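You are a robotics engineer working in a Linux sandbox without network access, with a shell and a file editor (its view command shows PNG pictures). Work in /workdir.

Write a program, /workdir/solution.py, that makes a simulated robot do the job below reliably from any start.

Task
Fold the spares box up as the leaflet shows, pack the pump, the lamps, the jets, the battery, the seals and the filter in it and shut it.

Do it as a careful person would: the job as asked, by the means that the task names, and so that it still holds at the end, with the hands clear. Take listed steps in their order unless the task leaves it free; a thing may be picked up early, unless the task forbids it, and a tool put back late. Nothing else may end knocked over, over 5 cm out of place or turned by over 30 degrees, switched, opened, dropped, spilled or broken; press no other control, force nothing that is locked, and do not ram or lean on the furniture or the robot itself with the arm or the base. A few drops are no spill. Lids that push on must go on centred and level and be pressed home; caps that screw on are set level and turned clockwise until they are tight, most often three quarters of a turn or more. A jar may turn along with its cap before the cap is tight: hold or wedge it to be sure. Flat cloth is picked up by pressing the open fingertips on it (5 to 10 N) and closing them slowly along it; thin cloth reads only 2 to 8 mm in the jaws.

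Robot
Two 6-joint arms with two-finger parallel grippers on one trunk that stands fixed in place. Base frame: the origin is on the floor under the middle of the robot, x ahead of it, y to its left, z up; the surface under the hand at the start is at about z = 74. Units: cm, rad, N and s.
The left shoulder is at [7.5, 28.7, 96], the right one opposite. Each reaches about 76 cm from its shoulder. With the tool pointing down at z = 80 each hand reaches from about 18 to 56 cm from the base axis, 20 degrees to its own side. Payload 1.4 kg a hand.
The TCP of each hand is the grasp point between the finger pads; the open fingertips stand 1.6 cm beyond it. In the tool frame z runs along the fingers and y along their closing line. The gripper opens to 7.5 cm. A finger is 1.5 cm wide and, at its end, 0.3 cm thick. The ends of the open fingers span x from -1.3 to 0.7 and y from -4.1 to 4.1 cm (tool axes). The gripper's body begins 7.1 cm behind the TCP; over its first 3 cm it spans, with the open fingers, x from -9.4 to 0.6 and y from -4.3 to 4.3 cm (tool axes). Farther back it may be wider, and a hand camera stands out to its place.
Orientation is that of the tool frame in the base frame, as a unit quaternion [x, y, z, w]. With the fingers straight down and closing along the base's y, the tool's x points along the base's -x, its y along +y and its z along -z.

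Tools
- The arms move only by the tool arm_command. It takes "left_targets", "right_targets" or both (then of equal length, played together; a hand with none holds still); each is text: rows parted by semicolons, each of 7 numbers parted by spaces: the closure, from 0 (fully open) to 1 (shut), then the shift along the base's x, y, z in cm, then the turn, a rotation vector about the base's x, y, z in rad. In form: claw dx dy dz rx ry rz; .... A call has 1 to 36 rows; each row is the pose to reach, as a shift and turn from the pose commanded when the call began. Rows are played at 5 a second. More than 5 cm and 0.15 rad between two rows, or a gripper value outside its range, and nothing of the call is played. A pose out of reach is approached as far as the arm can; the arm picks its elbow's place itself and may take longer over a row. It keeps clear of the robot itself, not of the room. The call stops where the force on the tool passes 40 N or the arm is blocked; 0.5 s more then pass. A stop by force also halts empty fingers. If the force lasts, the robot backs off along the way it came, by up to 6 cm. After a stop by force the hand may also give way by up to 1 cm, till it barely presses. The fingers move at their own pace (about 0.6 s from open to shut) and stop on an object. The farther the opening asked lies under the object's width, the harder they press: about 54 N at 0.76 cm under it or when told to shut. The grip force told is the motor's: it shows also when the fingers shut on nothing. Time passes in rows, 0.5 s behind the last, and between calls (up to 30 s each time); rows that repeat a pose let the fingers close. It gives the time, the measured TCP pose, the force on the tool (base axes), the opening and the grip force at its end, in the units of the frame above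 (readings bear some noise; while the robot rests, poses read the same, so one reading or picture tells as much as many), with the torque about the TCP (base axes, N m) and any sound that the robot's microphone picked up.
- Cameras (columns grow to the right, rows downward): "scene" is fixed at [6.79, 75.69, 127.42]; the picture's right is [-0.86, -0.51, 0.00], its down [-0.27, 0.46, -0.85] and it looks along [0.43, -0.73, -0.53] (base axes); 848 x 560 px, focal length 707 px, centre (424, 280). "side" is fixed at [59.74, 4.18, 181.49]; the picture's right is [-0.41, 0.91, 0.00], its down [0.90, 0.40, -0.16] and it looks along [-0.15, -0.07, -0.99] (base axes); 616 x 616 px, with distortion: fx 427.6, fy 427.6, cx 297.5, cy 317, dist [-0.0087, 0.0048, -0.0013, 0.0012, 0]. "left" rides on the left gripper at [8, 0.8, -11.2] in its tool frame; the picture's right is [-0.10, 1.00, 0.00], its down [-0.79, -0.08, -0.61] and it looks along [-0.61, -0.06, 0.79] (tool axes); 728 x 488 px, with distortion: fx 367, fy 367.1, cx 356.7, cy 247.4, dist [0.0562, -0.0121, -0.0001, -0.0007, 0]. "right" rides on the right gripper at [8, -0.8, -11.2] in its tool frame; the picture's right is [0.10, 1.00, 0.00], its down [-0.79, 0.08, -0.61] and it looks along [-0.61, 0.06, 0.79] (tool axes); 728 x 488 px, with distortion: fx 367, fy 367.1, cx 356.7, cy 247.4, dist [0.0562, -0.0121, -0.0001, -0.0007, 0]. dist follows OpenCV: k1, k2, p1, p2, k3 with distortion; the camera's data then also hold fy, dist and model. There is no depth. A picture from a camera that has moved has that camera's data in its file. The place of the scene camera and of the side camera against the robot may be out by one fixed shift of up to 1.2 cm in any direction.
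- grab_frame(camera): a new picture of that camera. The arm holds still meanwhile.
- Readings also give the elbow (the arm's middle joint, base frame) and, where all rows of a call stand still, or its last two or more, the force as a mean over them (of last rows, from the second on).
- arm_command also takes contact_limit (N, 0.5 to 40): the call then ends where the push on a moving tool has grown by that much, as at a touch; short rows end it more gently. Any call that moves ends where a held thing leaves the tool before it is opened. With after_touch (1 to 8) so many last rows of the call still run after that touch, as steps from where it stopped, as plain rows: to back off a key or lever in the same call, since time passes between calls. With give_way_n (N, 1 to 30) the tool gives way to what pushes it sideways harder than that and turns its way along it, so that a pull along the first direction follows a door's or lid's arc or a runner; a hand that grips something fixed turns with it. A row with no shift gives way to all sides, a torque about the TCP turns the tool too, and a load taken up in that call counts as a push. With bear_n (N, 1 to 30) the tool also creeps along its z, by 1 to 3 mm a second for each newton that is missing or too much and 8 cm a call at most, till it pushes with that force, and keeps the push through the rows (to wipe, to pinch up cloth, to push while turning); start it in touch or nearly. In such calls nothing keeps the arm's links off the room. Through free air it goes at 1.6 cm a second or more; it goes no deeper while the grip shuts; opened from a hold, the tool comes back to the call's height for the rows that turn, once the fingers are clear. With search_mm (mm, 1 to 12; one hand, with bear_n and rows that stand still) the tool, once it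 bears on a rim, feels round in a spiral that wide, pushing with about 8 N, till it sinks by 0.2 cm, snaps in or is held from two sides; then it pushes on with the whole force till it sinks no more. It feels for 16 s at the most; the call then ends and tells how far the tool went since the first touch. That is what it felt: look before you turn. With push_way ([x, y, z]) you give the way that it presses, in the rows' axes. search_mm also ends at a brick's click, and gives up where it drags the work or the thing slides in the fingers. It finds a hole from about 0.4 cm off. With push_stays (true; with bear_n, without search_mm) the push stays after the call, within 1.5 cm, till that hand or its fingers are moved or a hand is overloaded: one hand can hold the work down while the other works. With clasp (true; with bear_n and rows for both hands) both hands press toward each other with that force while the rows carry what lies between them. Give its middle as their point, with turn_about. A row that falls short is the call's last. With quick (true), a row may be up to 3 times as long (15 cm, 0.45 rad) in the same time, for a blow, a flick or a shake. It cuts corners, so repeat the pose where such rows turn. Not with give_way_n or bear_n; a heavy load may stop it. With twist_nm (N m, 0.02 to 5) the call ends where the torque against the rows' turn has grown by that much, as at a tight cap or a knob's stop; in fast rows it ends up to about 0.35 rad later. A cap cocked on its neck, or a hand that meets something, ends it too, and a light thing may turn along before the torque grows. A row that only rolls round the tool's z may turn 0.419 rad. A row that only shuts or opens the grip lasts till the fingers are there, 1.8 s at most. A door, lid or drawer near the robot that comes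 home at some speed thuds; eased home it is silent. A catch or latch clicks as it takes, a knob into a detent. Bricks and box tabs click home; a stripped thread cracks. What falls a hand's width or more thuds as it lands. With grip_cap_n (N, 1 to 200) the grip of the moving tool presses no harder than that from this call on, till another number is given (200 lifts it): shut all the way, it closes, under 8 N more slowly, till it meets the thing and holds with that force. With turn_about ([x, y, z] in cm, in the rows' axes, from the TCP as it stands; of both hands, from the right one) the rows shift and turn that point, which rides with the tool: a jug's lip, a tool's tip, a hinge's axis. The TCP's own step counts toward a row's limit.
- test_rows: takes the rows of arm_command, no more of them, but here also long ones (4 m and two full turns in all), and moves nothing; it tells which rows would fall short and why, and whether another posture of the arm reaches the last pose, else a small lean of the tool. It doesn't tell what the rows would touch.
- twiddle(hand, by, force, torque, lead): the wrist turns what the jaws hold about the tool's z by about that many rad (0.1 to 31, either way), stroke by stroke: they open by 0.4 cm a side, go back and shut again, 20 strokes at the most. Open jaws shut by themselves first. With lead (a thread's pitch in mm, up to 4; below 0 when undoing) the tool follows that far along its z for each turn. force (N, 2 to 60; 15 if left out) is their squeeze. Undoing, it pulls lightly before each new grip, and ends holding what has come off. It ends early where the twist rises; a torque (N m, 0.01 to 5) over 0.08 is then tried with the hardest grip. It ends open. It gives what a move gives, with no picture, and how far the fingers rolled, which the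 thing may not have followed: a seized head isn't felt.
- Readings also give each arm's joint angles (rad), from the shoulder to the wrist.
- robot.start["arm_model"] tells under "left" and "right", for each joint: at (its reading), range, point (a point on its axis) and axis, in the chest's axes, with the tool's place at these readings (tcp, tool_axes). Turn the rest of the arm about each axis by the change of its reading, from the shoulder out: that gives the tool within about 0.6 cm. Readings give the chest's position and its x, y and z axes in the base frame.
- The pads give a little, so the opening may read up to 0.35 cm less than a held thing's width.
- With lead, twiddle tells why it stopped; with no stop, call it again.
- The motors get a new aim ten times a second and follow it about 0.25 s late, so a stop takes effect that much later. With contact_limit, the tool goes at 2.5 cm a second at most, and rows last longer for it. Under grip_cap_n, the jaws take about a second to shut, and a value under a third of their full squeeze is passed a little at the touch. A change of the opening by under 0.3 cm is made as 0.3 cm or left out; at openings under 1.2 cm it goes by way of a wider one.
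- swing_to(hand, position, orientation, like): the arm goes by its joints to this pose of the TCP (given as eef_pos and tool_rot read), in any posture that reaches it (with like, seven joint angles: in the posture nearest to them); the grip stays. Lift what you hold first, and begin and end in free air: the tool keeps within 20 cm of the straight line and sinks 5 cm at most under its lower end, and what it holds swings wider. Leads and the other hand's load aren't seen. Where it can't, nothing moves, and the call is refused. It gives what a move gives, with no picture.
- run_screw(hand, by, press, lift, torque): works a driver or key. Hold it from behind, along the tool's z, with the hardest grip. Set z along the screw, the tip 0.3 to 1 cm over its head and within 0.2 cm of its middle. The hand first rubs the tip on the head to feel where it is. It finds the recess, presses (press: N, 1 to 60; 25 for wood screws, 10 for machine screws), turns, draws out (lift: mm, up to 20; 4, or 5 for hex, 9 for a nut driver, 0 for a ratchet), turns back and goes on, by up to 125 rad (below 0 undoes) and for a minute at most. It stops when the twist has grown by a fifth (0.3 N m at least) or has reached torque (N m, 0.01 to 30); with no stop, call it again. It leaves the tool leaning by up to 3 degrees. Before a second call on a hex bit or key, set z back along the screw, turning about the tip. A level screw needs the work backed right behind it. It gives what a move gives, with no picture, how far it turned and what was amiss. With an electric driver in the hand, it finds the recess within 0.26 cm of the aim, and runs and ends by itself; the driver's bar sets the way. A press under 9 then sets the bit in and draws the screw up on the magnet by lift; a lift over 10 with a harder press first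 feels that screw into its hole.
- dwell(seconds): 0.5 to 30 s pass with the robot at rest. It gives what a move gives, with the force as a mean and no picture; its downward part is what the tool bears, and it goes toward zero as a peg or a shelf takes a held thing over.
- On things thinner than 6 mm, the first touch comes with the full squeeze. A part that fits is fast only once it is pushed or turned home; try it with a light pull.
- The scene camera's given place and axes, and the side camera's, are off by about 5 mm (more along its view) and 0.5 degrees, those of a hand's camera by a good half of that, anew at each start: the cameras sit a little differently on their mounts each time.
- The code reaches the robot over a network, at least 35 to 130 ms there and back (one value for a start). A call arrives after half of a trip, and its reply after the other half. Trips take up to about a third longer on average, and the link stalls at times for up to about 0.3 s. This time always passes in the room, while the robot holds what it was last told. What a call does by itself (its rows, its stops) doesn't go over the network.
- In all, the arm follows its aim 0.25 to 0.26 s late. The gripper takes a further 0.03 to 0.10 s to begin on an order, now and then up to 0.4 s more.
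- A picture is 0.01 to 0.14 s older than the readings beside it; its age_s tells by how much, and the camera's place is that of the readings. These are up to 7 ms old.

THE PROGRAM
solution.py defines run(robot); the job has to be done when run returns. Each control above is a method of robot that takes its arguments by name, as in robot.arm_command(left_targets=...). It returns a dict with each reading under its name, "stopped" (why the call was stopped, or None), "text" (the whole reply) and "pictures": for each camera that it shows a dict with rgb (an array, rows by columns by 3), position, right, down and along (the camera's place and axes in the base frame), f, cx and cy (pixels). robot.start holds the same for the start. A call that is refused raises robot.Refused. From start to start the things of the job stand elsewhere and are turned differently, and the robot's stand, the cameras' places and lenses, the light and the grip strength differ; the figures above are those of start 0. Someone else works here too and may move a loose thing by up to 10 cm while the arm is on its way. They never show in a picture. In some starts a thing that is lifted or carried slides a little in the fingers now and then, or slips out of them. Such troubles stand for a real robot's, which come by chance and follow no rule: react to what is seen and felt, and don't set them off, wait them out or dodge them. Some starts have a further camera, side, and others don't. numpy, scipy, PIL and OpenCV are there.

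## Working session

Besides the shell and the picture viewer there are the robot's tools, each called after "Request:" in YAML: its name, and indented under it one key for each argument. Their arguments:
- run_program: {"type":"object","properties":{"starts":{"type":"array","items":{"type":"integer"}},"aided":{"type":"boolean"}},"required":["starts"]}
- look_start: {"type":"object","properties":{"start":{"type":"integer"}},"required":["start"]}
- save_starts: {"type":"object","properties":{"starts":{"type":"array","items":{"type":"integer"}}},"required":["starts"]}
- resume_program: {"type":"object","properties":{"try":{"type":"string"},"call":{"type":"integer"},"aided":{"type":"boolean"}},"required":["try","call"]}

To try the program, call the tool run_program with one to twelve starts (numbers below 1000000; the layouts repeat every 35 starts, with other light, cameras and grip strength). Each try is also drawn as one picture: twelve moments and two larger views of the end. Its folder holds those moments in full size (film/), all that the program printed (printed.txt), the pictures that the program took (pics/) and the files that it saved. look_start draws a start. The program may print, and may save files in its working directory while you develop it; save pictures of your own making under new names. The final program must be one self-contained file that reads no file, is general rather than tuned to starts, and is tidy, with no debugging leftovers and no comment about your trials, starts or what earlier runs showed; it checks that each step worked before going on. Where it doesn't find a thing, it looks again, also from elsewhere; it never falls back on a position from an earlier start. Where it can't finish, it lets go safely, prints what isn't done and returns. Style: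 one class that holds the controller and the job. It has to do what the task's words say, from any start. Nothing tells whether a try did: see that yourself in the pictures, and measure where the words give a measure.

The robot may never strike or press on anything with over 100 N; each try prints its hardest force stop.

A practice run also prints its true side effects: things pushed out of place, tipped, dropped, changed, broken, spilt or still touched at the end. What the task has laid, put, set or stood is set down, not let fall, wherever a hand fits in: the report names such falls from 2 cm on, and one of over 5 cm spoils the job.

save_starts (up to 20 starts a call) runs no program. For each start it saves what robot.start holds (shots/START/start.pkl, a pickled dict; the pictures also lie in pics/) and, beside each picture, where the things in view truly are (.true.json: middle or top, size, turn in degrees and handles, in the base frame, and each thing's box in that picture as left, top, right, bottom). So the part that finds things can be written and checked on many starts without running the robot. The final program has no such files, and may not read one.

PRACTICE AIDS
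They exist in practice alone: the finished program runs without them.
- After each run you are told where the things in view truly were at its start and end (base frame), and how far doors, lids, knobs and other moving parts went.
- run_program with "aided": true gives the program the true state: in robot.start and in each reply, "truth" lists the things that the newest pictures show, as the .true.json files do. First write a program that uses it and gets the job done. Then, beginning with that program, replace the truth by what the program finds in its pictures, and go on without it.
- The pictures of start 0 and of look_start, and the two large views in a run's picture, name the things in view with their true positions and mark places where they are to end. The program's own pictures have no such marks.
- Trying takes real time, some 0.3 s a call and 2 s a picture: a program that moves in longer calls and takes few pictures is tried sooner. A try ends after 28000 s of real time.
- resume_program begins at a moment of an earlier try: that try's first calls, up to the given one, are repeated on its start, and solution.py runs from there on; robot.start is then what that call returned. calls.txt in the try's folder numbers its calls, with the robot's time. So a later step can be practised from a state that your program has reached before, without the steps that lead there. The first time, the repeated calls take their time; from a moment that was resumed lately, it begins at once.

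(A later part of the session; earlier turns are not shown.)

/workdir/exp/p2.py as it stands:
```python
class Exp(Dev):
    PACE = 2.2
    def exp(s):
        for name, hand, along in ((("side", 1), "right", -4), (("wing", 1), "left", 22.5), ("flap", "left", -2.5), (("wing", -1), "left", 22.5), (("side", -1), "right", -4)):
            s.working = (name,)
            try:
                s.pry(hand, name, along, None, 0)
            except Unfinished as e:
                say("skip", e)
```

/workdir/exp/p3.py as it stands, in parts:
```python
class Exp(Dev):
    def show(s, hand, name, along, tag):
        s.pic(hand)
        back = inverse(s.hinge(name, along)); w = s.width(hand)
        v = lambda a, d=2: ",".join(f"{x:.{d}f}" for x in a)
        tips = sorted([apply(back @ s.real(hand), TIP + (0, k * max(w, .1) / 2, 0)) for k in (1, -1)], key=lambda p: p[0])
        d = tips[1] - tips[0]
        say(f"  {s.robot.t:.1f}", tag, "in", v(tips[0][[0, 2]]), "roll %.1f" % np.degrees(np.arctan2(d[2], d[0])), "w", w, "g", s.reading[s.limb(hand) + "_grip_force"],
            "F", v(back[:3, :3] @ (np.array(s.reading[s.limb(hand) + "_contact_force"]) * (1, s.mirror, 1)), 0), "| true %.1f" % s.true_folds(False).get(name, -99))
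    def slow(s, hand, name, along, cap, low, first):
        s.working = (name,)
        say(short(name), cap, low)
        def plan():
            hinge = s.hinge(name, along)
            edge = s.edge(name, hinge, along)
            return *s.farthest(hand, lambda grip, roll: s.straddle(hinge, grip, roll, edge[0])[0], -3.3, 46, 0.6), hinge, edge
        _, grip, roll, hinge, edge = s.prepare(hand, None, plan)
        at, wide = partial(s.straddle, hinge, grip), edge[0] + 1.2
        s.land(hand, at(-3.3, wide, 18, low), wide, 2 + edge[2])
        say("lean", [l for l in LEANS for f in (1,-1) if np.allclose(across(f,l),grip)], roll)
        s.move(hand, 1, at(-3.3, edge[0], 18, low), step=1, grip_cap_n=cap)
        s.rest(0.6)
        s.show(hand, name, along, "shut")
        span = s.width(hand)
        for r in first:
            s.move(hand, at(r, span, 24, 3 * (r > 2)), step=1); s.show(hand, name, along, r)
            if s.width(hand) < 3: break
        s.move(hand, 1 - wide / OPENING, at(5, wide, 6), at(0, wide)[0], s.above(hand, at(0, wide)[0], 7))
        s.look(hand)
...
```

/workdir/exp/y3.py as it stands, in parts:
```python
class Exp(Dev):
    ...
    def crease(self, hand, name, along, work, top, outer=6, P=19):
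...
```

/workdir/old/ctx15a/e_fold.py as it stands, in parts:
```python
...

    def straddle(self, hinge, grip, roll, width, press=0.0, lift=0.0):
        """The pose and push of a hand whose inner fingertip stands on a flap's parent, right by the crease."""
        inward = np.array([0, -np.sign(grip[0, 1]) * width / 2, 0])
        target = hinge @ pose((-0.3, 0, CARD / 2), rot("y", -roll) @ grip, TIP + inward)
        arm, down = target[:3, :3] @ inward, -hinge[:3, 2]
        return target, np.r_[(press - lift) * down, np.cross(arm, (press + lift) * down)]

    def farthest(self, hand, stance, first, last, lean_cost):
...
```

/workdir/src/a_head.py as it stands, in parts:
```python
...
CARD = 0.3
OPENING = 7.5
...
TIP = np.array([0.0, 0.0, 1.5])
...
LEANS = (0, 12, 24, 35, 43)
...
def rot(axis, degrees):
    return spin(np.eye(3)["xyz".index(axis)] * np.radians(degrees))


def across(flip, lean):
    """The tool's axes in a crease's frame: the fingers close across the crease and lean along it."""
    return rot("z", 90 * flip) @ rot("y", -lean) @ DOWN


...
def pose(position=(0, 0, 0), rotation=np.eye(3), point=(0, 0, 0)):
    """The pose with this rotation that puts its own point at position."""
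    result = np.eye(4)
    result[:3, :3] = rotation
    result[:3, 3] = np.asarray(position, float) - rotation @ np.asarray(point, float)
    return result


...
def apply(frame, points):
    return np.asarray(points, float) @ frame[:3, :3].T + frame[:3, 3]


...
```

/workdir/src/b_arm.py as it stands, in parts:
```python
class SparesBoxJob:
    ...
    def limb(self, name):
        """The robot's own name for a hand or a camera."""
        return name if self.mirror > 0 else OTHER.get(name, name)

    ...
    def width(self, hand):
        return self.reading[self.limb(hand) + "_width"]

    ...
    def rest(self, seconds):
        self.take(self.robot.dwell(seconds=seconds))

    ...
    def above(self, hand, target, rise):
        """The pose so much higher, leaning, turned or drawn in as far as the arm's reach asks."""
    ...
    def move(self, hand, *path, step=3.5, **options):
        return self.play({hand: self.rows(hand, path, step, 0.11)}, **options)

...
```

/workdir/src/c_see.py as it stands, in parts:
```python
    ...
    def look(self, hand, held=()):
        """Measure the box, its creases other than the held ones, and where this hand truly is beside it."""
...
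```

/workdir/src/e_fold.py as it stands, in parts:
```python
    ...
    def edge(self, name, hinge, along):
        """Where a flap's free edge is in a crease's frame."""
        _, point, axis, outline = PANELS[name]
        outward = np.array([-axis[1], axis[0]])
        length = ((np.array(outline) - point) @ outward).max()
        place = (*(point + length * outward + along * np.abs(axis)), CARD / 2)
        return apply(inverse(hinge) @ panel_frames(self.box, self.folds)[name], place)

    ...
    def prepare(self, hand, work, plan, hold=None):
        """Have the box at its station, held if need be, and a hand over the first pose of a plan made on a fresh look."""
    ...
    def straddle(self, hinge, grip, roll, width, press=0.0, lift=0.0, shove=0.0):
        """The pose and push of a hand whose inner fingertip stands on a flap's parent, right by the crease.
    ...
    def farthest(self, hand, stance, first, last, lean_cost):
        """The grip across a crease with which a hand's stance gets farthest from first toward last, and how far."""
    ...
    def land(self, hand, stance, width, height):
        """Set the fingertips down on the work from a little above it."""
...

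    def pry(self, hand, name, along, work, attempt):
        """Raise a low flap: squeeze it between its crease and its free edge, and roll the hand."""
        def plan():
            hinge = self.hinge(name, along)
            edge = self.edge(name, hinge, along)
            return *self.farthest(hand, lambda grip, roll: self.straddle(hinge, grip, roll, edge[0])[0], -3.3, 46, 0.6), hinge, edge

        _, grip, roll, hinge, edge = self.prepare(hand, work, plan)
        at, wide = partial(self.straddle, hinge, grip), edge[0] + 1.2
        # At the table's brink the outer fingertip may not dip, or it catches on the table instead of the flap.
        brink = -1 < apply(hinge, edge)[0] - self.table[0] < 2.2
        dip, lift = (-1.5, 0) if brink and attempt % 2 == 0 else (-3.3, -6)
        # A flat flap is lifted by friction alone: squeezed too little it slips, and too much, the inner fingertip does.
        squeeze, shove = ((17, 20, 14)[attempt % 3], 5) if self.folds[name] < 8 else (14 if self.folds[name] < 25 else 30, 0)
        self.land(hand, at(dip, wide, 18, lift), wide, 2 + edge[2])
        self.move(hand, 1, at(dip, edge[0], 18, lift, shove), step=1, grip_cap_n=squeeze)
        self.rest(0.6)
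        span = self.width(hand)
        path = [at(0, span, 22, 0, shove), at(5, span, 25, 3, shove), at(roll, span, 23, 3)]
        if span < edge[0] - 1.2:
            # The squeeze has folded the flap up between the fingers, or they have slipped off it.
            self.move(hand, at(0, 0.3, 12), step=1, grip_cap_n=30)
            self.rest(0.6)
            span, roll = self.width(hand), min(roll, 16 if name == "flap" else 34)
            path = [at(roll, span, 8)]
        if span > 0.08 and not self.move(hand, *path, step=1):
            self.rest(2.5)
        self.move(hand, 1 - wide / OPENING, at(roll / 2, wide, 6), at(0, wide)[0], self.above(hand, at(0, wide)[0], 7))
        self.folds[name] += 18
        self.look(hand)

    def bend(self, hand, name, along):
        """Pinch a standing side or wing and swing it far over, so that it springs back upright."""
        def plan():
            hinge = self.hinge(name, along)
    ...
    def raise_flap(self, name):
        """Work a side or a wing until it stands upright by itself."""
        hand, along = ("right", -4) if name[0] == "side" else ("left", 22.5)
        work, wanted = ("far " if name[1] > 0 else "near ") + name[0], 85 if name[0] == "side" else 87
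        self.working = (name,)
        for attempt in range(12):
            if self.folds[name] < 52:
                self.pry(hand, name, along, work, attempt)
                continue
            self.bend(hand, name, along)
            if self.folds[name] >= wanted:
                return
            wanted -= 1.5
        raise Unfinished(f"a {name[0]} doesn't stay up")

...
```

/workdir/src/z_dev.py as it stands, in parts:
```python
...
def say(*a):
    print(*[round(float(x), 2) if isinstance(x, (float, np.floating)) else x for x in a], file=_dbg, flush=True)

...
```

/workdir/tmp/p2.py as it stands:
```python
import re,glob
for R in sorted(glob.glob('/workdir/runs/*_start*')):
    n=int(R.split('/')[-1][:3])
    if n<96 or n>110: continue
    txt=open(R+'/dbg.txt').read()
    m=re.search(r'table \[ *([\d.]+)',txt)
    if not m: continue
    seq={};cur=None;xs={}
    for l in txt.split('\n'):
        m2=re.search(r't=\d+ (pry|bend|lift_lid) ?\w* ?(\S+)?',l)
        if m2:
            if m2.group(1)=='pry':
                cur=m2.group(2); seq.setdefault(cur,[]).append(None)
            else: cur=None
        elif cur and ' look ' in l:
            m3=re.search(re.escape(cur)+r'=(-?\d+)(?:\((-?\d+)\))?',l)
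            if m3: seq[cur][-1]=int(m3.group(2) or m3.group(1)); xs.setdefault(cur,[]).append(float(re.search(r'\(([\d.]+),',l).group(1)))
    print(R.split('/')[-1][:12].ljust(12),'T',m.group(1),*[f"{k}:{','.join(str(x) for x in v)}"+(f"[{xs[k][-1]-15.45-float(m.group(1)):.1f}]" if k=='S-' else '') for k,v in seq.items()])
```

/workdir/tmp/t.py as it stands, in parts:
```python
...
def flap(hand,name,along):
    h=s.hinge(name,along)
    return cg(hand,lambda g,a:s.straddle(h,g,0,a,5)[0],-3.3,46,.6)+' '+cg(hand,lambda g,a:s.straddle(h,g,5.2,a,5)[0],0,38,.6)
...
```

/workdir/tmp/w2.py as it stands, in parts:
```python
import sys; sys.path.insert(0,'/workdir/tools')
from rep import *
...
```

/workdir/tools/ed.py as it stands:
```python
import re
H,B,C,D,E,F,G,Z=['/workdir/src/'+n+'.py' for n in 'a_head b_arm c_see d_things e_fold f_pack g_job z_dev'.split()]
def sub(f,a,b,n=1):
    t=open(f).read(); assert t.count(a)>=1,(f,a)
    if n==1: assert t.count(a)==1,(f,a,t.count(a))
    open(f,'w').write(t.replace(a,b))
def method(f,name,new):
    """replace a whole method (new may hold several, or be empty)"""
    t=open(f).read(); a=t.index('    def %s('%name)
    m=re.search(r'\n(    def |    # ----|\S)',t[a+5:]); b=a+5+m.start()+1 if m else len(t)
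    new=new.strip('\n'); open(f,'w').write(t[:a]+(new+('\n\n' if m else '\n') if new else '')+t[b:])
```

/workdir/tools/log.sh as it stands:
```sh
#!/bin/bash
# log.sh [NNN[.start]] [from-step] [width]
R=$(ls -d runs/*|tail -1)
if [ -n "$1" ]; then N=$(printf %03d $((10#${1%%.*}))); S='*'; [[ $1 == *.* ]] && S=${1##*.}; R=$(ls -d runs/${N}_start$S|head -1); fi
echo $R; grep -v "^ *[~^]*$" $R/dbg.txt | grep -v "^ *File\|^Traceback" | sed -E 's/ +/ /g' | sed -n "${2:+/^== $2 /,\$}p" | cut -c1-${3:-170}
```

Request:
resume_program:
  try: "runs/110_start19"
  call: 101
  aided: true

```text
start 19: the program ran to its end; ended at 261 s after 76 calls; force stops 1, the hardest at 40 N; side effects: none; picture: runs/116_start19/film.png
truly, at the start (base frame, cm): spares box middle [42.6, -10.4, 74.1], turned -16.0 degrees; pump middle [72.3, 32.6, 75.0], turned -159.0 degrees; spares box inside top [42.6, -10.2, 74.3], turned -16.0 degrees; lamps middle [29.0, 15.9, 74.8], turned -52.0 degrees; jets middle [40.4, 43.3, 74.9], turned -116.0 degrees; battery middle [53.9, -40.6, 75.0], turned 31.0 degrees; seals middle [28.5, -33.2, 74.8], turned 132.0 degrees; filter middle [52.6, -33.2, 75.0], turned -109.0 degrees; spares box inner wall middle [37.9, -26.4, 74.1], turned to -0.0 degrees (shut 90.0, open 0.0); spares box wall top middle [38.7, -23.6, 74.1], turned to -0.0 degrees (shut 90.0, open 0.0); spares box lid flap middle [51.3, 19.4, 74.1], turned to 0.0 degrees (shut 90.0, open 0.0); spares box left lid wing middle [37.4, 13.5, 74.1], turned to 0.0 degrees (shut 90.0, open 0.0); spares box front wall middle [39.5, -20.8, 74.1], turned to -0.0 degrees (shut 90.0, open 0.0); spares box left front ear middle [27.3, -17.1, 74.1], turned to -0.0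 degrees (shut 90.0, open 0.0); spares box right front ear middle [51.8, -24.3, 74.1], turned to -0.0 degrees (shut 90.0, open 0.0)
truly, at the end (base frame, cm): spares box middle [41.2, 1.2, 74.1], turned -3.0 degrees; pump middle [72.3, 32.6, 75.0], turned -159.0 degrees; spares box inside top [41.2, 1.3, 74.3], turned -3.0 degrees; lamps middle [29.1, 43.5, 74.8], turned 32.0 degrees; jets middle [40.4, 43.3, 74.9], turned -116.0 degrees; battery middle [53.9, -40.6, 75.0], turned 31.0 degrees; seals middle [31.3, -39.1, 74.8], turned 158.0 degrees; filter middle [44.7, -41.7, 75.0], turned 162.0 degrees; spares box left side middle [28.4, 1.9, 74.4], turned to 4.6 degrees (shut 90.0, open 0.0); spares box left front ear middle [27.8, -8.8, 74.4], turned to 0.1 degrees (shut 90.0, open 0.0); spares box front wall middle [40.6, -9.6, 74.2], turned to 0.2 degrees (shut 90.0, open 0.0); spares box left back ear middle [29.1, 12.6, 74.4], turned to 0.3 degrees (shut 90.0, open 0.0); spares box wall top middle [40.4, -12.6, 74.2], turned to 0.0 degrees (shut 90.0, open 0.0); spares box inner wall middle [40.3, -15.6, 74.2], turned to 0.0 degrees (shut 90.0, open 0.0); spares box back wall middle [41.8, 12.0, 74.2], turned to 0.0 degrees (shut 90.0, open 0.0); spares box left lid wing middle [30.7, 23.3, 74.4], turned to 7.7 degrees (shut 90.0, open 0.0)
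truly, parts that move: spares box inner wall turns from 90 (shut) to 0 (open) degrees: -0 at the start, -0 to -0 on the way, 0 at the end; spares box wall top turns from 90 (shut) to 0 (open) degrees: -0 at the start, -0 to -0 on the way, 0 at the end; spares box lid flap turns from 90 (shut) to 0 (open) degrees: 0 at the start, 0 to 48.7 on the way, 23 at the end; spares box left lid wing turns from 90 (shut) to 0 (open) degrees: 0 at the start, 0 to 7.7 on the way, 7.7 at the end; spares box front wall turns from 90 (shut) to 0 (open) degrees: -0 at the start, -0 to 0.2 on the way, 0.2 at the end; spares box left front ear turns from 90 (shut) to 0 (open) degrees: -0 at the start, -0 to 0.1 on the way, 0.1 at the end; spares box right front ear turns from 90 (shut) to 0 (open) degrees: -0 at the start, -0 to -0 on the way, 0 at the end; spares box right side turns from 90 (shut) to 0 (open) degrees: 0 at the start, 0 to 4.3 on the way, 4.3 at the end
```

```bash
cd /workdir; tools/log.sh | cut -c1-120; python3 tools/build.py exp/p2.py 110.12:@99
```

```text
runs/116_start19
 101 t=0 pry right S+
 102 look r (39.5,0.9,-3) sh 0.99,0.92/330 dr -0.4,-0.2,-0.1 err -1.8,-0.1,-0.4 S+=-0(0) 
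 115 look r (39.5,0.9,-3) sh 0.99,0.91/320 dr -0.4,-0.2,-0.1 err -1.8,-0.1,-0.4 S+=4(4) 
 118 t=162 pry left W+
 120 look l (39.5,0.8,-3) sh 0.98,0.89/232 dr -0.0,0.3,0.1 err -1.8,-0.2,-0.5 W+=1(0) 
 133 look l (39.5,0.8,-4) sh 0.98,0.89/224 dr -0.0,0.2,0.0 err -1.8,-0.2,-0.6 W+=21(21) 
 135 t=191 pry left flap
 136 look l (39.5,0.8,-4) sh 0.97,0.87/214 dr 0.1,-0.2,0.2 err -1.8,-0.2,-0.6 flap=-1(0) 
 147 look l (39.4,1.0,-4) sh 1.00,0.88/206 dr 0.2,-0.2,0.1 err -1.9,-0.2,-0.6 flap=20(23) 
 149 t=214 pry left W-
 150 look l (39.5,0.9,-4) sh 0.99,0.95/209 dr 0.1,-0.1,0.1 err -1.8,-0.3,-0.6 W-=-0(0) 
 161 look l (39.5,0.9,-3) sh 0.99,0.98/203 dr 0.2,-0.1,0.1 err -1.8,-0.3,-0.5 W-=6(8) 
 163 t=238 pry right S-
 165 look r (39.4,1.0,-4) sh 0.87,0.86/258 dr 0.1,-0.1,0.1 err -1.9,-0.2,-0.5 S-=1(0) 
 ! stopped 173 pry<exp<run row 11 (right hand): force at 4 [ 0.86 0.87 1.49 0.94 1.26 -0.66]
 174 look r (39.4,0.9,-4) sh 0.97,0.88/250 dr 0.0,-0.0,0.1 err -1.8,-0.3,-0.6 S-=4(5) 
resume runs/110_start12 call 99
2169 lines
```

Request:
resume_program:
  try: "runs/110_start12"
  call: 99
  aided: true

```text
start 12: the program ran to its end; ended at 273 s after 78 calls; force stops 1, the hardest at 40 N; side effects: none; picture: runs/117_start12/film.png
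truly, at the start (base frame, cm): spares box middle [49.8, 11.0, 74.1], turned 146.0 degrees; pump middle [32.4, 30.5, 75.0], turned -161.0 degrees; spares box inside top [49.7, 10.8, 74.3], turned 146.0 degrees; lamps middle [43.4, 38.9, 74.8], turned 114.0 degrees; jets middle [58.9, 39.9, 74.9], turned -109.0 degrees; battery middle [30.3, -27.4, 75.0], turned 12.0 degrees; seals middle [52.4, -27.1, 74.8], turned -141.0 degrees; filter middle [68.6, -27.0, 75.0], turned -96.0 degrees; spares box lid middle [37.9, -6.5, 74.1], turned to 0.0 degrees (shut 90.0, open 0.0); spares box lid flap middle [32.4, -14.7, 74.1], turned to 0.0 degrees (shut 90.0, open 0.0); spares box right lid wing middle [28.0, -0.2, 74.1], turned to 0.0 degrees (shut 90.0, open 0.0); spares box back wall middle [43.7, 2.0, 74.1], turned to -0.0 degrees (shut 90.0, open 0.0); spares box right side middle [39.2, 18.1, 74.1], turned to 0.0 degrees (shut 90.0, open 0.0); spares box left lid wing middle [47.5, -13.4, 74.1], turned to 0.0 degrees (shut 90.0, open 0.0); spares box right back ear middle [33.1, 9.2, 74.1], turned to 0.0 degrees (shut 90.0, open 0.0); spares box right front ear middle [45.2, 27.0, 74.1], turned to -0.0 degrees (shut 90.0, open 0.0)
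truly, at the end (base frame, cm): spares box middle [39.0, -1.2, 74.1], turned -176.0 degrees; pump middle [30.6, 32.8, 75.0], turned -173.0 degrees; spares box inside top [39.0, -1.3, 74.3], turned -176.0 degrees; lamps middle [43.4, 38.9, 74.8], turned 114.0 degrees; jets middle [58.9, 39.9, 74.9], turned -109.0 degrees; battery middle [28.4, -41.8, 75.0], turned -27.0 degrees; seals middle [44.6, -42.1, 74.8], turned 163.0 degrees; filter middle [68.6, -27.0, 75.0], turned -96.0 degrees; spares box right side middle [26.3, -2.0, 74.9], turned to 16.8 degrees (shut 90.0, open 0.0); spares box right front ear middle [25.7, 8.8, 74.9], turned to 0.0 degrees (shut 90.0, open 0.0); spares box right back ear middle [27.0, -12.7, 74.9], turned to 0.2 degrees (shut 90.0, open 0.0); spares box front wall middle [38.3, 9.7, 74.2], turned to 0.2 degrees (shut 90.0, open 0.0); spares box wall top middle [38.1, 12.6, 74.2], turned to -0.0 degrees (shut 90.0, open 0.0); spares box inner wall middle [37.9, 15.6, 74.2], turned to 0.0 degrees (shut 90.0, open 0.0); spares box back wall middle [39.7, -12.0, 74.2], turned to 0.0 degrees (shut 90.0, open 0.0); spares box right lid wing middle [28.8, -23.3, 75.0], turned to 24.1 degrees (shut 90.0, open 0.0)
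truly, parts that move: spares box lid turns from 90 (shut) to 0 (open) degrees: 0 at the start, 0 to 0.1 on the way, 0 at the end; spares box lid flap turns from 90 (shut) to 0 (open) degrees: 0 at the start, 0 to 47.9 on the way, 22.7 at the end; spares box right lid wing turns from 90 (shut) to 0 (open) degrees: 0 at the start, 0 to 49.4 on the way, 24.1 at the end; spares box back wall turns from 90 (shut) to 0 (open) degrees: -0 at the start, -0.1 to 0.1 on the way, 0 at the end; spares box right side turns from 90 (shut) to 0 (open) degrees: 0 at the start, 0 to 40.8 on the way, 16.8 at the end; spares box left lid wing turns from 90 (shut) to 0 (open) degrees: 0 at the start, 0 to 3.8 on the way, 3.8 at the end; spares box right back ear turns from 90 (shut) to 0 (open) degrees: 0 at the start, 0 to 0.2 on the way, 0.2 at the end; spares box right front ear turns from 90 (shut) to 0 (open) degrees: -0 at the start, -0 to -0 on the way, 0 at the end
```

```bash
cd /workdir; tools/log.sh | cut -c1-120
```

```text
runs/117_start12
 99 t=0 pry right S+
 100 look r (39.4,0.7,-4) sh 1.00,0.85/303 dr -0.0,0.1,-0.2 err 0.6,-0.2,0.3 S+=-1(0) 
 113 look r (39.5,0.7,-3) sh 1.00,0.87/356 dr -0.0,0.1,-0.3 err 0.6,-0.2,0.6 S+=-1(0) 
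 115 t=165 pry left W+
 117 look l (39.5,0.6,-3) sh 1.00,0.84/271 dr -0.4,0.3,0.0 err 0.6,-0.3,0.5 W+=-1(0) 
 ! stopped 126 pry<exp<run row 2 (right hand): force at 40 [0.06 1.1 1.05 1.1 1.53 1.56]
 ! stopped 128 pry<exp<run row 23 (right hand): the arm was blocked (hand on something outs [ 0.06 0.7 2.31 -0.63 1.56 1
 129 look l (39.5,0.7,-4) sh 1.00,0.85/276 dr -0.4,0.3,0.0 err 0.5,-0.2,0.4 W+=2(4) 
 132 t=194 pry left flap
 133 look l (39.5,0.8,-4) sh 0.95,0.84/293 dr -0.0,-0.0,-0.2 err 0.5,-0.1,0.4 flap=0(0) 
 144 look l (39.6,1.2,-4) sh 0.96,0.84/289 dr -0.2,0.0,0.1 err 0.7,0.1,0.3 flap=22(23) 
 146 t=219 pry left W-
 147 look l (39.5,1.1,-4) sh 0.96,0.85/294 dr -0.3,0.1,0.1 err 0.6,0.0,0.3 W-=-1(0) 
 159 look l (39.5,1.1,-4) sh 1.00,0.86/293 dr -0.2,0.1,0.1 err 0.6,-0.0,0.4 W-=23(24) 
 161 t=245 pry right S-
 163 look r (39.4,0.7,-3) sh 0.89,0.84/296 dr 0.2,0.2,0.0 err 0.5,-0.4,0.5 S-=3(0) 
 175 look r (39.4,0.7,-4) sh 0.98,0.86/294 dr 0.3,0.2,-0.0 err 0.4,-0.5,0.5 S-=17(17) 
```

```bash
cd /workdir; python3 - <<'E'
import sys; sys.path.insert(0,'/workdir/tools')
from ed import *
sub(E,"""        at, wide = partial(self.straddle, hinge, grip), edge[0] + 1.2
        # At the""","""        foot = self.FOOT
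        at, wide = partial(self.straddle, hinge @ pose((foot, 0, 0)), grip), edge[0] + 1.2 - foot
        # At the""")
sub(E,"""((17, 20, 14)[attempt % 3], 5) if""","""(self.CAP, self.SHOVE) if""")
sub(E,"""        self.move(hand, 1, at(dip, edge[0], 18, lift, shove), step=1, grip_cap_n=squeeze)
        self.rest(0.6)
        span = self.width(hand)
""","""        self.move(hand, 1, at(dip, edge[0] + 0.3 - foot, 18, lift, shove), step=1, grip_cap_n=squeeze)
        self.rest(0.6)
        span = self.width(hand)
        say("    span-edge %.2f" % (span - edge[0]), "g", self.reading[self.limb(hand) + "_grip_force"], "F", self.reading[self.limb(hand) + "_contact_force"])
""")
sub(E,"""            self.rest(2.5)
        self.move(hand, 1 - wide""","""            self.rest(2.5)
        say("    end w", self.width(hand), "g", self.reading[self.limb(hand) + "_grip_force"])
        self.move(hand, 1 - wide""")
E
cat > exp/p2.py <<'E'
class Exp(Dev):
    FOOT, CAP, SHOVE = 0.45, 16, 2
    def exp(s):
        for name, hand, along in ((("side", 1), "right", -4), (("wing", 1), "left", 22.5), ("flap", "left", -2.5), (("wing", -1), "left", 22.5), (("side", -1), "right", -4)):
            s.working = (name,)
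            try:
                s.pry(hand, name, along, None, 0)
            except Unfinished as e:
                say("skip", e)
E
cat > tools/pl.sh <<'E'
#!/bin/bash
cd /workdir; tools/log.sh $1 | grep -v " pry \(left\|right\)" | sed -E 's/ [0-9]+ look [lr] .* err [-0-9.,]+//' | cut -c1-70 | tr '\n' ' ' | sed -E 's/ span/\n span/g; s/ +/ /g'; echo
E
chmod +x tools/pl.sh; python3 tools/build.py exp/p2.py 110.19:@101
```

```text
resume runs/110_start19 call 101
2172 lines
```

Request:
resume_program:
  try: "runs/110_start19"
  call: 101
  aided: true

```text
start 19: the program ran to its end; ended at 268 s after 77 calls; force stops 1, the hardest at 40 N; side effects: none; picture: runs/118_start19/film.png
truly, at the start (base frame, cm): spares box middle [42.6, -10.4, 74.1], turned -16.0 degrees; pump middle [72.3, 32.6, 75.0], turned -159.0 degrees; spares box inside top [42.6, -10.2, 74.3], turned -16.0 degrees; lamps middle [29.0, 15.9, 74.8], turned -52.0 degrees; jets middle [40.4, 43.3, 74.9], turned -116.0 degrees; battery middle [53.9, -40.6, 75.0], turned 31.0 degrees; seals middle [28.5, -33.2, 74.8], turned 132.0 degrees; filter middle [52.6, -33.2, 75.0], turned -109.0 degrees; spares box inner wall middle [37.9, -26.4, 74.1], turned to -0.0 degrees (shut 90.0, open 0.0); spares box wall top middle [38.7, -23.6, 74.1], turned to -0.0 degrees (shut 90.0, open 0.0); spares box lid flap middle [51.3, 19.4, 74.1], turned to 0.0 degrees (shut 90.0, open 0.0); spares box left lid wing middle [37.4, 13.5, 74.1], turned to 0.0 degrees (shut 90.0, open 0.0); spares box front wall middle [39.5, -20.8, 74.1], turned to -0.0 degrees (shut 90.0, open 0.0); spares box left front ear middle [27.3, -17.1, 74.1], turned to -0.0 degrees (shut 90.0, open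 0.0); spares box right front ear middle [51.8, -24.3, 74.1], turned to -0.0 degrees (shut 90.0, open 0.0)
truly, at the end (base frame, cm): spares box middle [41.5, 1.0, 74.1], turned -3.0 degrees; pump middle [72.3, 32.6, 75.0], turned -159.0 degrees; spares box inside top [41.5, 1.2, 74.3], turned -3.0 degrees; lamps middle [29.1, 43.5, 74.8], turned 32.0 degrees; jets middle [40.4, 43.3, 74.9], turned -116.0 degrees; battery middle [53.9, -40.6, 75.0], turned 31.0 degrees; seals middle [31.3, -39.1, 74.8], turned 158.0 degrees; filter middle [44.7, -41.7, 75.0], turned 162.0 degrees; spares box left side middle [28.8, 1.7, 75.0], turned to 19.6 degrees (shut 90.0, open 0.0); spares box left front ear middle [28.3, -9.0, 75.0], turned to 0.1 degrees (shut 90.0, open 0.0); spares box left back ear middle [29.4, 12.4, 75.0], turned to 0.2 degrees (shut 90.0, open 0.0); spares box front wall middle [40.9, -9.8, 74.2], turned to 0.1 degrees (shut 90.0, open 0.0); spares box wall top middle [40.7, -12.8, 74.2], turned to 0.0 degrees (shut 90.0, open 0.0); spares box inner wall middle [40.5, -15.7, 74.2], turned to 0.0 degrees (shut 90.0, open 0.0); spares box back wall middle [42.1, 11.8, 74.2], turned to 0.1 degrees (shut 90.0, open 0.0); spares box left lid wing middle [30.9, 23.1, 74.2], turned to 0.1 degrees (shut 90.0, open 0.0)
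truly, parts that move: spares box inner wall turns from 90 (shut) to 0 (open) degrees: -0 at the start, -0 to -0 on the way, 0 at the end; spares box wall top turns from 90 (shut) to 0 (open) degrees: -0 at the start, -0 to -0 on the way, 0 at the end; spares box lid flap turns from 90 (shut) to 0 (open) degrees: 0 at the start, 0 to 47.6 on the way, 22.5 at the end; spares box left lid wing turns from 90 (shut) to 0 (open) degrees: 0 at the start, 0 to 0.2 on the way, 0.1 at the end; spares box front wall turns from 90 (shut) to 0 (open) degrees: -0 at the start, -0 to 0.1 on the way, 0.1 at the end; spares box left front ear turns from 90 (shut) to 0 (open) degrees: -0 at the start, -0 to 0.1 on the way, 0.1 at the end; spares box right front ear turns from 90 (shut) to 0 (open) degrees: -0 at the start, -0 to 0.1 on the way, 0.1 at the end; spares box right side turns from 90 (shut) to 0 (open) degrees: 0 at the start, 0 to 1.6 on the way, 1.6 at the end
```

```bash
cd /workdir; tools/pl.sh; python3 tools/build.py exp/p2.py 110.12:@99
```

```text
runs/118_start19 S+=-0(0) 
 span-edge -0.43 g 10.0 F [2.8, 1.1, 13.2] end w 0.0 g 0.1 S+=1(1) W+=0(0) 
 span-edge -0.39 g 13.0 F [2.9, -0.1, 19.6] end w 4.06 g 12.6 W+=19(19) flap=-1(0) 
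 span-edge -0.35 g 11.0 F [2.1, 3.0, 20.2] end w 4.03 g 16.2 flap=19(23) W-=-1(0) ! stopped 154 pry<exp<run row 2 (left hand): force at 40 [ 0.47 0.31 
 span-edge 0.45 g 0.1 F [0.3, -1.5, 0.4] end w 0.03 g 0.0 W-=-1(0) S-=0(0) 
 span-edge -0.58 g 16.2 F [-1.7, 1.9, 22.5] end w 4.69 g 15.3 S-=18(20) 
resume runs/110_start12 call 99
2172 lines
```

Request:
resume_program:
  try: "runs/110_start12"
  call: 99
  aided: true

```text
start 12: the program ran to its end; ended at 270 s after 76 calls; force stops 0; side effects: none; picture: runs/119_start12/film.png
truly, at the start (base frame, cm): spares box middle [49.8, 11.0, 74.1], turned 146.0 degrees; pump middle [32.4, 30.5, 75.0], turned -161.0 degrees; spares box inside top [49.7, 10.8, 74.3], turned 146.0 degrees; lamps middle [43.4, 38.9, 74.8], turned 114.0 degrees; jets middle [58.9, 39.9, 74.9], turned -109.0 degrees; battery middle [30.3, -27.4, 75.0], turned 12.0 degrees; seals middle [52.4, -27.1, 74.8], turned -141.0 degrees; filter middle [68.6, -27.0, 75.0], turned -96.0 degrees; spares box lid middle [37.9, -6.5, 74.1], turned to 0.0 degrees (shut 90.0, open 0.0); spares box lid flap middle [32.4, -14.7, 74.1], turned to 0.0 degrees (shut 90.0, open 0.0); spares box right lid wing middle [28.0, -0.2, 74.1], turned to 0.0 degrees (shut 90.0, open 0.0); spares box back wall middle [43.7, 2.0, 74.1], turned to -0.0 degrees (shut 90.0, open 0.0); spares box right side middle [39.2, 18.1, 74.1], turned to 0.0 degrees (shut 90.0, open 0.0); spares box left lid wing middle [47.5, -13.4, 74.1], turned to 0.0 degrees (shut 90.0, open 0.0); spares box right back ear middle [33.1, 9.2, 74.1], turned to 0.0 degrees (shut 90.0, open 0.0); spares box right front ear middle [45.2, 27.0, 74.1], turned to -0.0 degrees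 (shut 90.0, open 0.0)
truly, at the end (base frame, cm): spares box middle [38.8, -1.2, 74.1], turned -176.0 degrees; pump middle [30.6, 32.8, 75.0], turned -173.0 degrees; spares box inside top [38.8, -1.4, 74.3], turned -176.0 degrees; lamps middle [43.4, 38.9, 74.8], turned 114.0 degrees; jets middle [58.9, 39.9, 74.9], turned -109.0 degrees; battery middle [28.4, -41.8, 75.0], turned -27.0 degrees; seals middle [44.6, -42.1, 74.8], turned 163.0 degrees; filter middle [68.6, -27.0, 75.0], turned -96.0 degrees; spares box right side middle [26.1, -2.1, 74.9], turned to 16.9 degrees (shut 90.0, open 0.0); spares box right front ear middle [25.4, 8.7, 74.9], turned to 0.1 degrees (shut 90.0, open 0.0); spares box right back ear middle [26.9, -12.8, 74.9], turned to 0.2 degrees (shut 90.0, open 0.0); spares box front wall middle [38.0, 9.6, 74.2], turned to 0.0 degrees (shut 90.0, open 0.0); spares box wall top middle [37.8, 12.6, 74.2], turned to -0.0 degrees (shut 90.0, open 0.0); spares box inner wall middle [37.6, 15.5, 74.2], turned to 0.0 degrees (shut 90.0, open 0.0); spares box back wall middle [39.5, -12.0, 74.2], turned to 0.0 degrees (shut 90.0, open 0.0); spares box right lid wing middle [28.7, -23.4, 75.0], turned to 23.0 degrees (shut 90.0, open 0.0)
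truly, parts that move: spares box lid turns from 90 (shut) to 0 (open) degrees: 0 at the start, 0 to 0.2 on the way, 0.2 at the end; spares box lid flap turns from 90 (shut) to 0 (open) degrees: 0 at the start, 0 to 47.7 on the way, 22.1 at the end; spares box right lid wing turns from 90 (shut) to 0 (open) degrees: 0 at the start, 0 to 48.1 on the way, 23 at the end; spares box back wall turns from 90 (shut) to 0 (open) degrees: -0 at the start, -0.3 to 0.1 on the way, 0 at the end; spares box right side turns from 90 (shut) to 0 (open) degrees: 0 at the start, 0 to 40.9 on the way, 16.9 at the end; spares box left lid wing turns from 90 (shut) to 0 (open) degrees: 0 at the start, 0 to 0.2 on the way, 0.1 at the end; spares box right back ear turns from 90 (shut) to 0 (open) degrees: 0 at the start, 0 to 0.2 on the way, 0.2 at the end; spares box right front ear turns from 90 (shut) to 0 (open) degrees: -0 at the start, -0 to 0.1 on the way, 0.1 at the end
```

```bash
cd /workdir; tools/pl.sh
```

```text
runs/119_start12 S+=-1(0) 
 span-edge -0.64 g 10.2 F [1.8, -0.7, 17.2] end w 0.0 g 20.7 S+=-2(0) W+=-1(0) 
 span-edge -0.56 g 15.7 F [1.3, 0.2, 23.2] end w 0.0 g 11.1 W+=-1(0) flap=0(0) 
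 span-edge -0.31 g 14.3 F [-1.0, -0.8, 24.5] end w 4.03 g 16.4 flap=23(22) W-=0(0) 
 span-edge -0.47 g 12.9 F [-2.2, -0.4, 23.3] end w 3.98 g 11.8 W-=22(23) S-=3(0) 
 span-edge -0.29 g 13.7 F [-3.8, 0.7, 17.1] end w 4.93 g 9.7 S-=17(17) 
```

```bash
cd /workdir; python3 - <<'E'
t=open('exp/p3.py').read()
t=t[:t.index('        s.land(hand')]+'''        s.land(hand, at(-3.3, wide, 18, -6), wide, 2 + edge[2])
        s.show(hand, name, along, "land")
        for dip, p, l in ((-5, 14, -10), (-7, 12, -12), (-5, 16, -8)):
            s.move(hand, at(dip, wide, p, l), step=1); s.show(hand, name, along, (dip, p, l))
        s.move(hand, 1, at(-5, edge[0], 16, -8), step=1, grip_cap_n=cap)
        s.rest(0.6)
        s.show(hand, name, along, "shut")
        span = s.width(hand)
        s.move(hand, at(0, span, 22), at(5, span, 25, 3), at(18, span, 24, 3), step=1); s.show(hand, name, along, 18)
        s.move(hand, at(46, span, 23, 3), step=1); s.show(hand, name, along, 46)
        s.move(hand, 1 - wide / OPENING, at(5, wide, 6), at(0, wide)[0], s.above(hand, at(0, wide)[0], 7))
        s.look(hand)
    def exp(s):
        s.slow("right", ("side", 1), -4, 15, -6, ())
        s.slow("left", ("wing", 1), 22.5, 15, -6, ())
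        s.slow("left", ("wing", -1), 22.5, 15, -6, ())
'''
t=t.replace("partial(s.straddle, hinge, grip)","partial(s.straddle, hinge @ pose((0.15, 0, 0)), grip)")
open('exp/p4.py','w').write(t)
E
python3 tools/build.py exp/p4.py 110.12:@99
```

```text
resume runs/110_start12 call 99
2197 lines
```

Request:
resume_program:
  try: "runs/110_start12"
  call: 99
  aided: true

```text
start 12: the program ran to its end; ended at 228 s after 76 calls; force stops 0; side effects: none; picture: runs/120_start12/film.png
truly, at the start (base frame, cm): spares box middle [49.8, 11.0, 74.1], turned 146.0 degrees; pump middle [32.4, 30.5, 75.0], turned -161.0 degrees; spares box inside top [49.7, 10.8, 74.3], turned 146.0 degrees; lamps middle [43.4, 38.9, 74.8], turned 114.0 degrees; jets middle [58.9, 39.9, 74.9], turned -109.0 degrees; battery middle [30.3, -27.4, 75.0], turned 12.0 degrees; seals middle [52.4, -27.1, 74.8], turned -141.0 degrees; filter middle [68.6, -27.0, 75.0], turned -96.0 degrees; spares box lid middle [37.9, -6.5, 74.1], turned to 0.0 degrees (shut 90.0, open 0.0); spares box lid flap middle [32.4, -14.7, 74.1], turned to 0.0 degrees (shut 90.0, open 0.0); spares box right lid wing middle [28.0, -0.2, 74.1], turned to 0.0 degrees (shut 90.0, open 0.0); spares box back wall middle [43.7, 2.0, 74.1], turned to -0.0 degrees (shut 90.0, open 0.0); spares box right side middle [39.2, 18.1, 74.1], turned to 0.0 degrees (shut 90.0, open 0.0); spares box left lid wing middle [47.5, -13.4, 74.1], turned to 0.0 degrees (shut 90.0, open 0.0); spares box right back ear middle [33.1, 9.2, 74.1], turned to 0.0 degrees (shut 90.0, open 0.0); spares box right front ear middle [45.2, 27.0, 74.1], turned to -0.0 degrees (shut 90.0, open 0.0)
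truly, at the end (base frame, cm): spares box middle [38.7, -1.0, 74.2], turned -176.0 degrees; pump middle [30.6, 32.8, 75.0], turned -173.0 degrees; spares box inside top [38.7, -1.2, 74.3], turned -176.0 degrees; lamps middle [43.4, 38.9, 74.8], turned 114.0 degrees; jets middle [58.9, 39.9, 74.9], turned -109.0 degrees; battery middle [28.4, -41.8, 75.0], turned -27.0 degrees; seals middle [44.6, -42.1, 74.8], turned 163.0 degrees; filter middle [68.6, -27.0, 75.0], turned -96.0 degrees; spares box right lid wing middle [28.4, -23.2, 74.2], turned to 0.0 degrees (shut 90.0, open 0.0); spares box right back ear middle [26.6, -12.6, 74.2], turned to 0.1 degrees (shut 90.0, open 0.0); spares box lid middle [40.1, -22.1, 74.1], turned to 0.1 degrees (shut 90.0, open 0.0); spares box lid flap middle [40.7, -31.9, 74.2], turned to 0.2 degrees (shut 90.0, open 0.0); spares box back wall middle [39.4, -11.8, 74.2], turned to -0.1 degrees (shut 90.0, open 0.0); spares box right side middle [25.9, -1.8, 74.2], turned to 0.1 degrees (shut 90.0, open 0.0); spares box left lid wing middle [51.8, -21.7, 74.2], turned to 0.1 degrees (shut 90.0, open 0.0); spares box left back ear middle [52.2, -10.9, 74.2], turned to 0.0 degrees (shut 90.0, open 0.0)
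truly, parts that move: spares box lid turns from 90 (shut) to 0 (open) degrees: 0 at the start, 0 to 0.1 on the way, 0.1 at the end; spares box lid flap turns from 90 (shut) to 0 (open) degrees: 0 at the start, 0 to 0.2 on the way, 0.2 at the end; spares box right lid wing turns from 90 (shut) to 0 (open) degrees: 0 at the start, 0 to 0.1 on the way, 0 at the end; spares box back wall turns from 90 (shut) to 0 (open) degrees: -0 at the start, -0.1 to -0 on the way, -0.1 at the end; spares box right side turns from 90 (shut) to 0 (open) degrees: 0 at the start, 0 to 0.1 on the way, 0.1 at the end; spares box left lid wing turns from 90 (shut) to 0 (open) degrees: 0 at the start, 0 to 0.2 on the way, 0.1 at the end; spares box right back ear turns from 90 (shut) to 0 (open) degrees: 0 at the start, 0 to 0.1 on the way, 0.1 at the end; spares box right front ear turns from 90 (shut) to 0 (open) degrees: -0 at the start, -0 to -0 on the way, 0 at the end
```

```bash
cd /workdir; tools/log.sh | cut -c1-120
```

```text
runs/120_start12
S+ 15 -6
 100 look r (39.4,0.7,-4) sh 1.00,0.85/306 dr -0.0,0.1,-0.2 err 0.6,-0.2,0.3 S+=-1(0) 
 151.6 land in 0.03,0.02 roll -2.0 w 6.43 g 0.1 F -1,0,21 | true 0.1
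 152.7 (-5, 14, -10) in 0.04,0.20 roll -3.7 w 6.43 g 0.0 F -5,-2,21 | true 0.1
 153.8 (-7, 12, -12) in 0.09,0.31 roll -5.1 w 6.41 g 0.1 F -6,-2,21 | true 0.1
 155.1 (-5, 16, -8) in 0.06,0.17 roll -3.3 w 6.41 g 0.1 F -5,-1,22 | true 0.1
 157.3 shut in 0.88,-0.02 roll -2.9 w 4.45 g 6.8 F -1,-1,19 | true 0.1
 160.1 18 in 0.87,0.05 roll 17.4 w 1.6 g 0.0 F -2,-0,18 | true 0.0
 ! stopped 121 slow<exp<run row 10 (left hand): the arm was blocked (hand on something outsi [ 0.63 0.78 2.06 -0.53 1.65
 163.3 46 in 0.95,0.99 roll 45.2 w 0.0 g 44.2 F 0,1,-0 | true 0.0
 123 look r (39.3,0.7,-4) sh 0.99,0.87/350 dr 0.0,0.1,-0.2 err 0.5,-0.2,0.3 S+=-1(0) 
W+ 15 -6
 129 look l (39.3,0.6,-4) sh 0.98,0.84/268 dr -0.4,0.3,0.0 err 0.5,-0.3,0.2 W+=-1(0) 
 185.3 land in 0.03,0.01 roll -3.2 w 5.61 g 0.1 F -7,0,24 | true 0.2
 186.4 (-5, 14, -10) in 0.07,0.18 roll -4.4 w 5.59 g 0.0 F -5,1,24 | true 0.2
 187.5 (-7, 12, -12) in 0.04,0.34 roll -6.3 w 5.59 g 0.0 F -4,-0,24 | true 0.2
 188.6 (-5, 16, -8) in 0.03,0.13 roll -4.4 w 5.59 g 0.0 F -4,0,25 | true 0.2
 191.9 shut in 0.54,-0.02 roll -4.0 w 3.71 g 9.3 F 0,0,24 | true 0.1
 194.6 18 in 0.55,0.12 roll 16.5 w 0.56 g 0.2 F -4,0,19 | true 0.1
 197.4 46 in 0.13,0.10 roll 43.2 w 0.0 g 18.8 F 3,-1,6 | true 0.1
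 150 look l (39.4,0.7,-4) sh 0.98,0.83/264 dr -0.3,0.3,0.0 err 0.6,-0.3,0.1 W+=-1(0) 
W- 15 -6
 153 look l (39.4,0.9,-4) sh 0.97,0.84/289 dr -0.3,0.1,0.1 err 0.6,-0.1,0.1 W-=0(0) 
 213.4 land in 0.11,0.07 roll -2.5 w 5.63 g 0.1 F -2,-0,22 | true 0.1
 214.5 (-5, 14, -10) in 0.27,0.12 roll -3.6 w 5.63 g 0.1 F -2,0,26 | true 0.1
 215.6 (-7, 12, -12) in 0.27,0.32 roll -5.6 w 5.63 g 0.0 F -0,2,31 | true 0.1
 216.7 (-5, 16, -8) in 0.11,0.27 roll -4.5 w 5.63 g 0.2 F -1,-1,25 | true 0.1
 219.4 shut in 1.16,0.05 roll -3.2 w 3.49 g 15.7 F 1,1,24 | true 0.0
 222.2 18 in 1.06,0.07 roll 16.4 w 0.0 g 0.0 F 0,1,18 | true 0.1
 224.7 46 in 0.88,0.01 roll 44.5 w 0.0 g 0.2 F 3,0,14 | true 0.1
 173 look l (39.3,1.0,-4) sh 1.00,0.84/282 dr -0.2,0.1,0.2 err 0.6,-0.0,0.4 W-=-0(0) 
```

```bash
cd /workdir; python3 - <<'E'
import sys; sys.path.insert(0,'/workdir/tools')
from ed import *
method(E,'straddle','''    def straddle(self, hinge, grip, roll, width, press=0.0, lift=0.0):
        """The pose and push of a hand whose inner fingertip stands on a flap's parent, right by the crease."""
        inward = np.array([0, -np.sign(grip[0, 1]) * width / 2, 0])
        target = hinge @ pose((-0.3, 0, CARD / 2), rot("y", -roll) @ grip, TIP + inward)
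        arm, down = target[:3, :3] @ inward, -hinge[:3, 2]
        return target, np.r_[(press - lift) * down, np.cross(arm, (press + lift) * down)]
''')
method(E,'pry','''    def pry(self, hand, name, along, work, attempt):
        """Raise a low flap: squeeze it between its crease and its free edge, and roll the hand."""
        def plan():
            hinge = self.hinge(name, along)
            edge = self.edge(name, hinge, along)
            return *self.farthest(hand, lambda grip, roll: self.straddle(hinge, grip, roll, edge[0])[0], -3.3, 46, 0.6), hinge, edge

        _, grip, roll, hinge, edge = self.prepare(hand, work, plan)
        # A flat flap is lifted by friction alone, so each new attempt squeezes and stands a little differently.
        squeeze, foot = ((14, 0), (17, -0.1), (15, 0.2), (19, -0.3))[attempt % 4]
        if self.folds[name] > 8:
            squeeze, foot = 14 if self.folds[name] < 25 else 30, 0
        # At the table's brink the outer fingertip may not dip, or it catches on the table instead of the flap.
        brink = -1 < apply(hinge, edge)[0] - self.table[0] < 2.2
        dip, lift = (-1.5, 0) if brink and attempt % 3 != 1 else (-3.3, -6)
        at, wide = partial(self.straddle, hinge @ pose((foot, 0, 0)), grip), edge[0] + 1.2 - foot
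        self.land(hand, at(dip, wide, 18, lift), wide, 2 + edge[2])
        self.move(hand, 1, at(dip, wide - 1.2, 18, lift), step=1, grip_cap_n=squeeze)
        self.rest(0.6)
        span = self.width(hand)
        say("    span-edge %.2f" % (span - edge[0]), "g", self.reading[self.limb(hand) + "_grip_force"], "F", self.reading[self.limb(hand) + "_contact_force"][2], "lean", [l for l in LEANS for f in (1,-1) if np.allclose(across(f,l),grip)][0])
        path = [at(0, span, 22), at(5, span, 25, 3), at(roll, span, 23, 3)]
        if span < edge[0] - 1.2:
            # The squeeze has folded the flap up between the fingers, or they have slipped off it.
            self.move(hand, at(0, 0.3, 12), step=1, grip_cap_n=30)
            self.rest(0.6)
            span, roll = self.width(hand), min(roll, 16 if name == "flap" else 34)
            path = [at(roll, span, 8)]
        if span > 0.08 and not self.move(hand, *path, step=1):
            self.rest(2.5)
        self.move(hand, 1 - wide / OPENING, at(roll / 2, wide, 6), at(0, wide)[0], self.above(hand, at(0, wide)[0], 7))
        self.folds[name] += 18
        self.look(hand)
''')
sub(E,"""                self.pry(hand, name, along, work, attempt)""","""                self.pry(hand, name, along - 2.3 * (work == "far side"), work, attempt)""")
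E
cat > exp/p2.py <<'E'
class Exp(Dev):
    def exp(s):
        for name, hand, along, work in ((("side", 1), "right", -6.3, "far side"), (("wing", 1), "left", 22.5, None), (("side", -1), "right", -4, None)):
            s.working = (name,)
            for k in range(4):
                s.pry(hand, name, along, work, k)
                if s.folds[name] > 12: break
E
python3 tools/build.py exp/p2.py 110.19:@101
```

```text
resume runs/110_start19 call 101
2168 lines
```

Request:
resume_program:
  try: "runs/110_start19"
  call: 101
  aided: true

```text
start 19: the program ran to its end; ended at 292 s after 91 calls; force stops 3, the hardest at 43 N; side effects: none; picture: runs/121_start19/film.png
truly, at the start (base frame, cm): spares box middle [42.6, -10.4, 74.1], turned -16.0 degrees; pump middle [72.3, 32.6, 75.0], turned -159.0 degrees; spares box inside top [42.6, -10.2, 74.3], turned -16.0 degrees; lamps middle [29.0, 15.9, 74.8], turned -52.0 degrees; jets middle [40.4, 43.3, 74.9], turned -116.0 degrees; battery middle [53.9, -40.6, 75.0], turned 31.0 degrees; seals middle [28.5, -33.2, 74.8], turned 132.0 degrees; filter middle [52.6, -33.2, 75.0], turned -109.0 degrees; spares box inner wall middle [37.9, -26.4, 74.1], turned to -0.0 degrees (shut 90.0, open 0.0); spares box wall top middle [38.7, -23.6, 74.1], turned to -0.0 degrees (shut 90.0, open 0.0); spares box lid flap middle [51.3, 19.4, 74.1], turned to 0.0 degrees (shut 90.0, open 0.0); spares box left lid wing middle [37.4, 13.5, 74.1], turned to 0.0 degrees (shut 90.0, open 0.0); spares box front wall middle [39.5, -20.8, 74.1], turned to -0.0 degrees (shut 90.0, open 0.0); spares box left front ear middle [27.3, -17.1, 74.1], turned to -0.0 degrees (shut 90.0, open 0.0); spares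 box right front ear middle [51.8, -24.3, 74.1], turned to -0.0 degrees (shut 90.0, open 0.0)
truly, at the end (base frame, cm): spares box middle [41.3, 1.1, 74.1], turned -5.0 degrees; pump middle [72.3, 32.6, 75.0], turned -159.0 degrees; spares box inside top [41.3, 1.2, 74.3], turned -5.0 degrees; lamps middle [29.1, 43.5, 74.8], turned 32.0 degrees; jets middle [40.4, 43.3, 74.9], turned -116.0 degrees; battery middle [53.9, -40.6, 75.0], turned 31.0 degrees; seals middle [31.3, -39.1, 74.8], turned 158.0 degrees; filter middle [44.7, -41.7, 75.0], turned 162.0 degrees; spares box left side middle [28.6, 2.1, 75.0], turned to 18.9 degrees (shut 90.0, open 0.0); spares box left front ear middle [27.8, -8.6, 75.0], turned to 0.3 degrees (shut 90.0, open 0.0); spares box front wall middle [40.4, -9.7, 74.2], turned to 0.2 degrees (shut 90.0, open 0.0); spares box left back ear middle [29.5, 12.8, 75.0], turned to 0.3 degrees (shut 90.0, open 0.0); spares box wall top middle [40.1, -12.7, 74.2], turned to -0.0 degrees (shut 90.0, open 0.0); spares box inner wall middle [39.9, -15.6, 74.2], turned to 0.0 degrees (shut 90.0, open 0.0); spares box back wall middle [42.1, 11.9, 74.2], turned to 0.0 degrees (shut 90.0, open 0.0); spares box right side middle [53.8, 0.0, 75.2], turned to 22.2 degrees (shut 90.0, open 0.0)
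truly, parts that move: spares box inner wall turns from 90 (shut) to 0 (open) degrees: -0 at the start, -0 to -0 on the way, 0 at the end; spares box wall top turns from 90 (shut) to 0 (open) degrees: -0 at the start, -0 to -0 on the way, -0 at the end; spares box lid flap turns from 90 (shut) to 0 (open) degrees: 0 at the start, 0 to 0.4 on the way, 0.4 at the end; spares box left lid wing turns from 90 (shut) to 0 (open) degrees: 0 at the start, 0 to 0.1 on the way, 0.1 at the end; spares box front wall turns from 90 (shut) to 0 (open) degrees: -0 at the start, -0 to 0.3 on the way, 0.2 at the end; spares box left front ear turns from 90 (shut) to 0 (open) degrees: -0 at the start, -0 to 0.3 on the way, 0.3 at the end; spares box right front ear turns from 90 (shut) to 0 (open) degrees: -0 at the start, -0 to 0.1 on the way, 0.1 at the end; spares box right side turns from 90 (shut) to 0 (open) degrees: 0 at the start, -0.1 to 50.2 on the way, 22.2 at the end
```

```bash
cd /workdir; tools/pl.sh; python3 tools/build.py exp/p2.py 110.12:@99
```

```text
runs/121_start19 S+=-0(0) 
 span-edge 0.51 g 11.4 F 18.4 lean 12 S+=3(3) 
 span-edge -0.39 g 13.1 F 15.4 lean 24 S+=22(22) W+=0(0) 
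 span-edge 0.03 g 16.2 F 21.3 lean 0 W+=5(5) 
 span-edge 0.00 g 15.7 F 20.6 lean 0 W+=27(28) S-=-0(0) ! stopped 160 pry<exp<run row 3 (right hand): force at 40 [ 1. 0.69 1 
 span-edge 0.05 g 0.1 F 0.6 lean 0 ! stopped 162 pry<exp<run row 11 (right hand): force at 4 [ 0.95 0.74 S-=1(0) 
 span-edge 0.09 g 14.0 F 24.3 lean 0 S-=7(5) 
 span-edge -0.29 g 13.2 F 20.8 lean 0 ! stopped 188 pry<exp<run row 17 (right hand): force at 4 [ 0.74 1.2 S-=18(19) 
resume runs/110_start12 call 99
2168 lines
```

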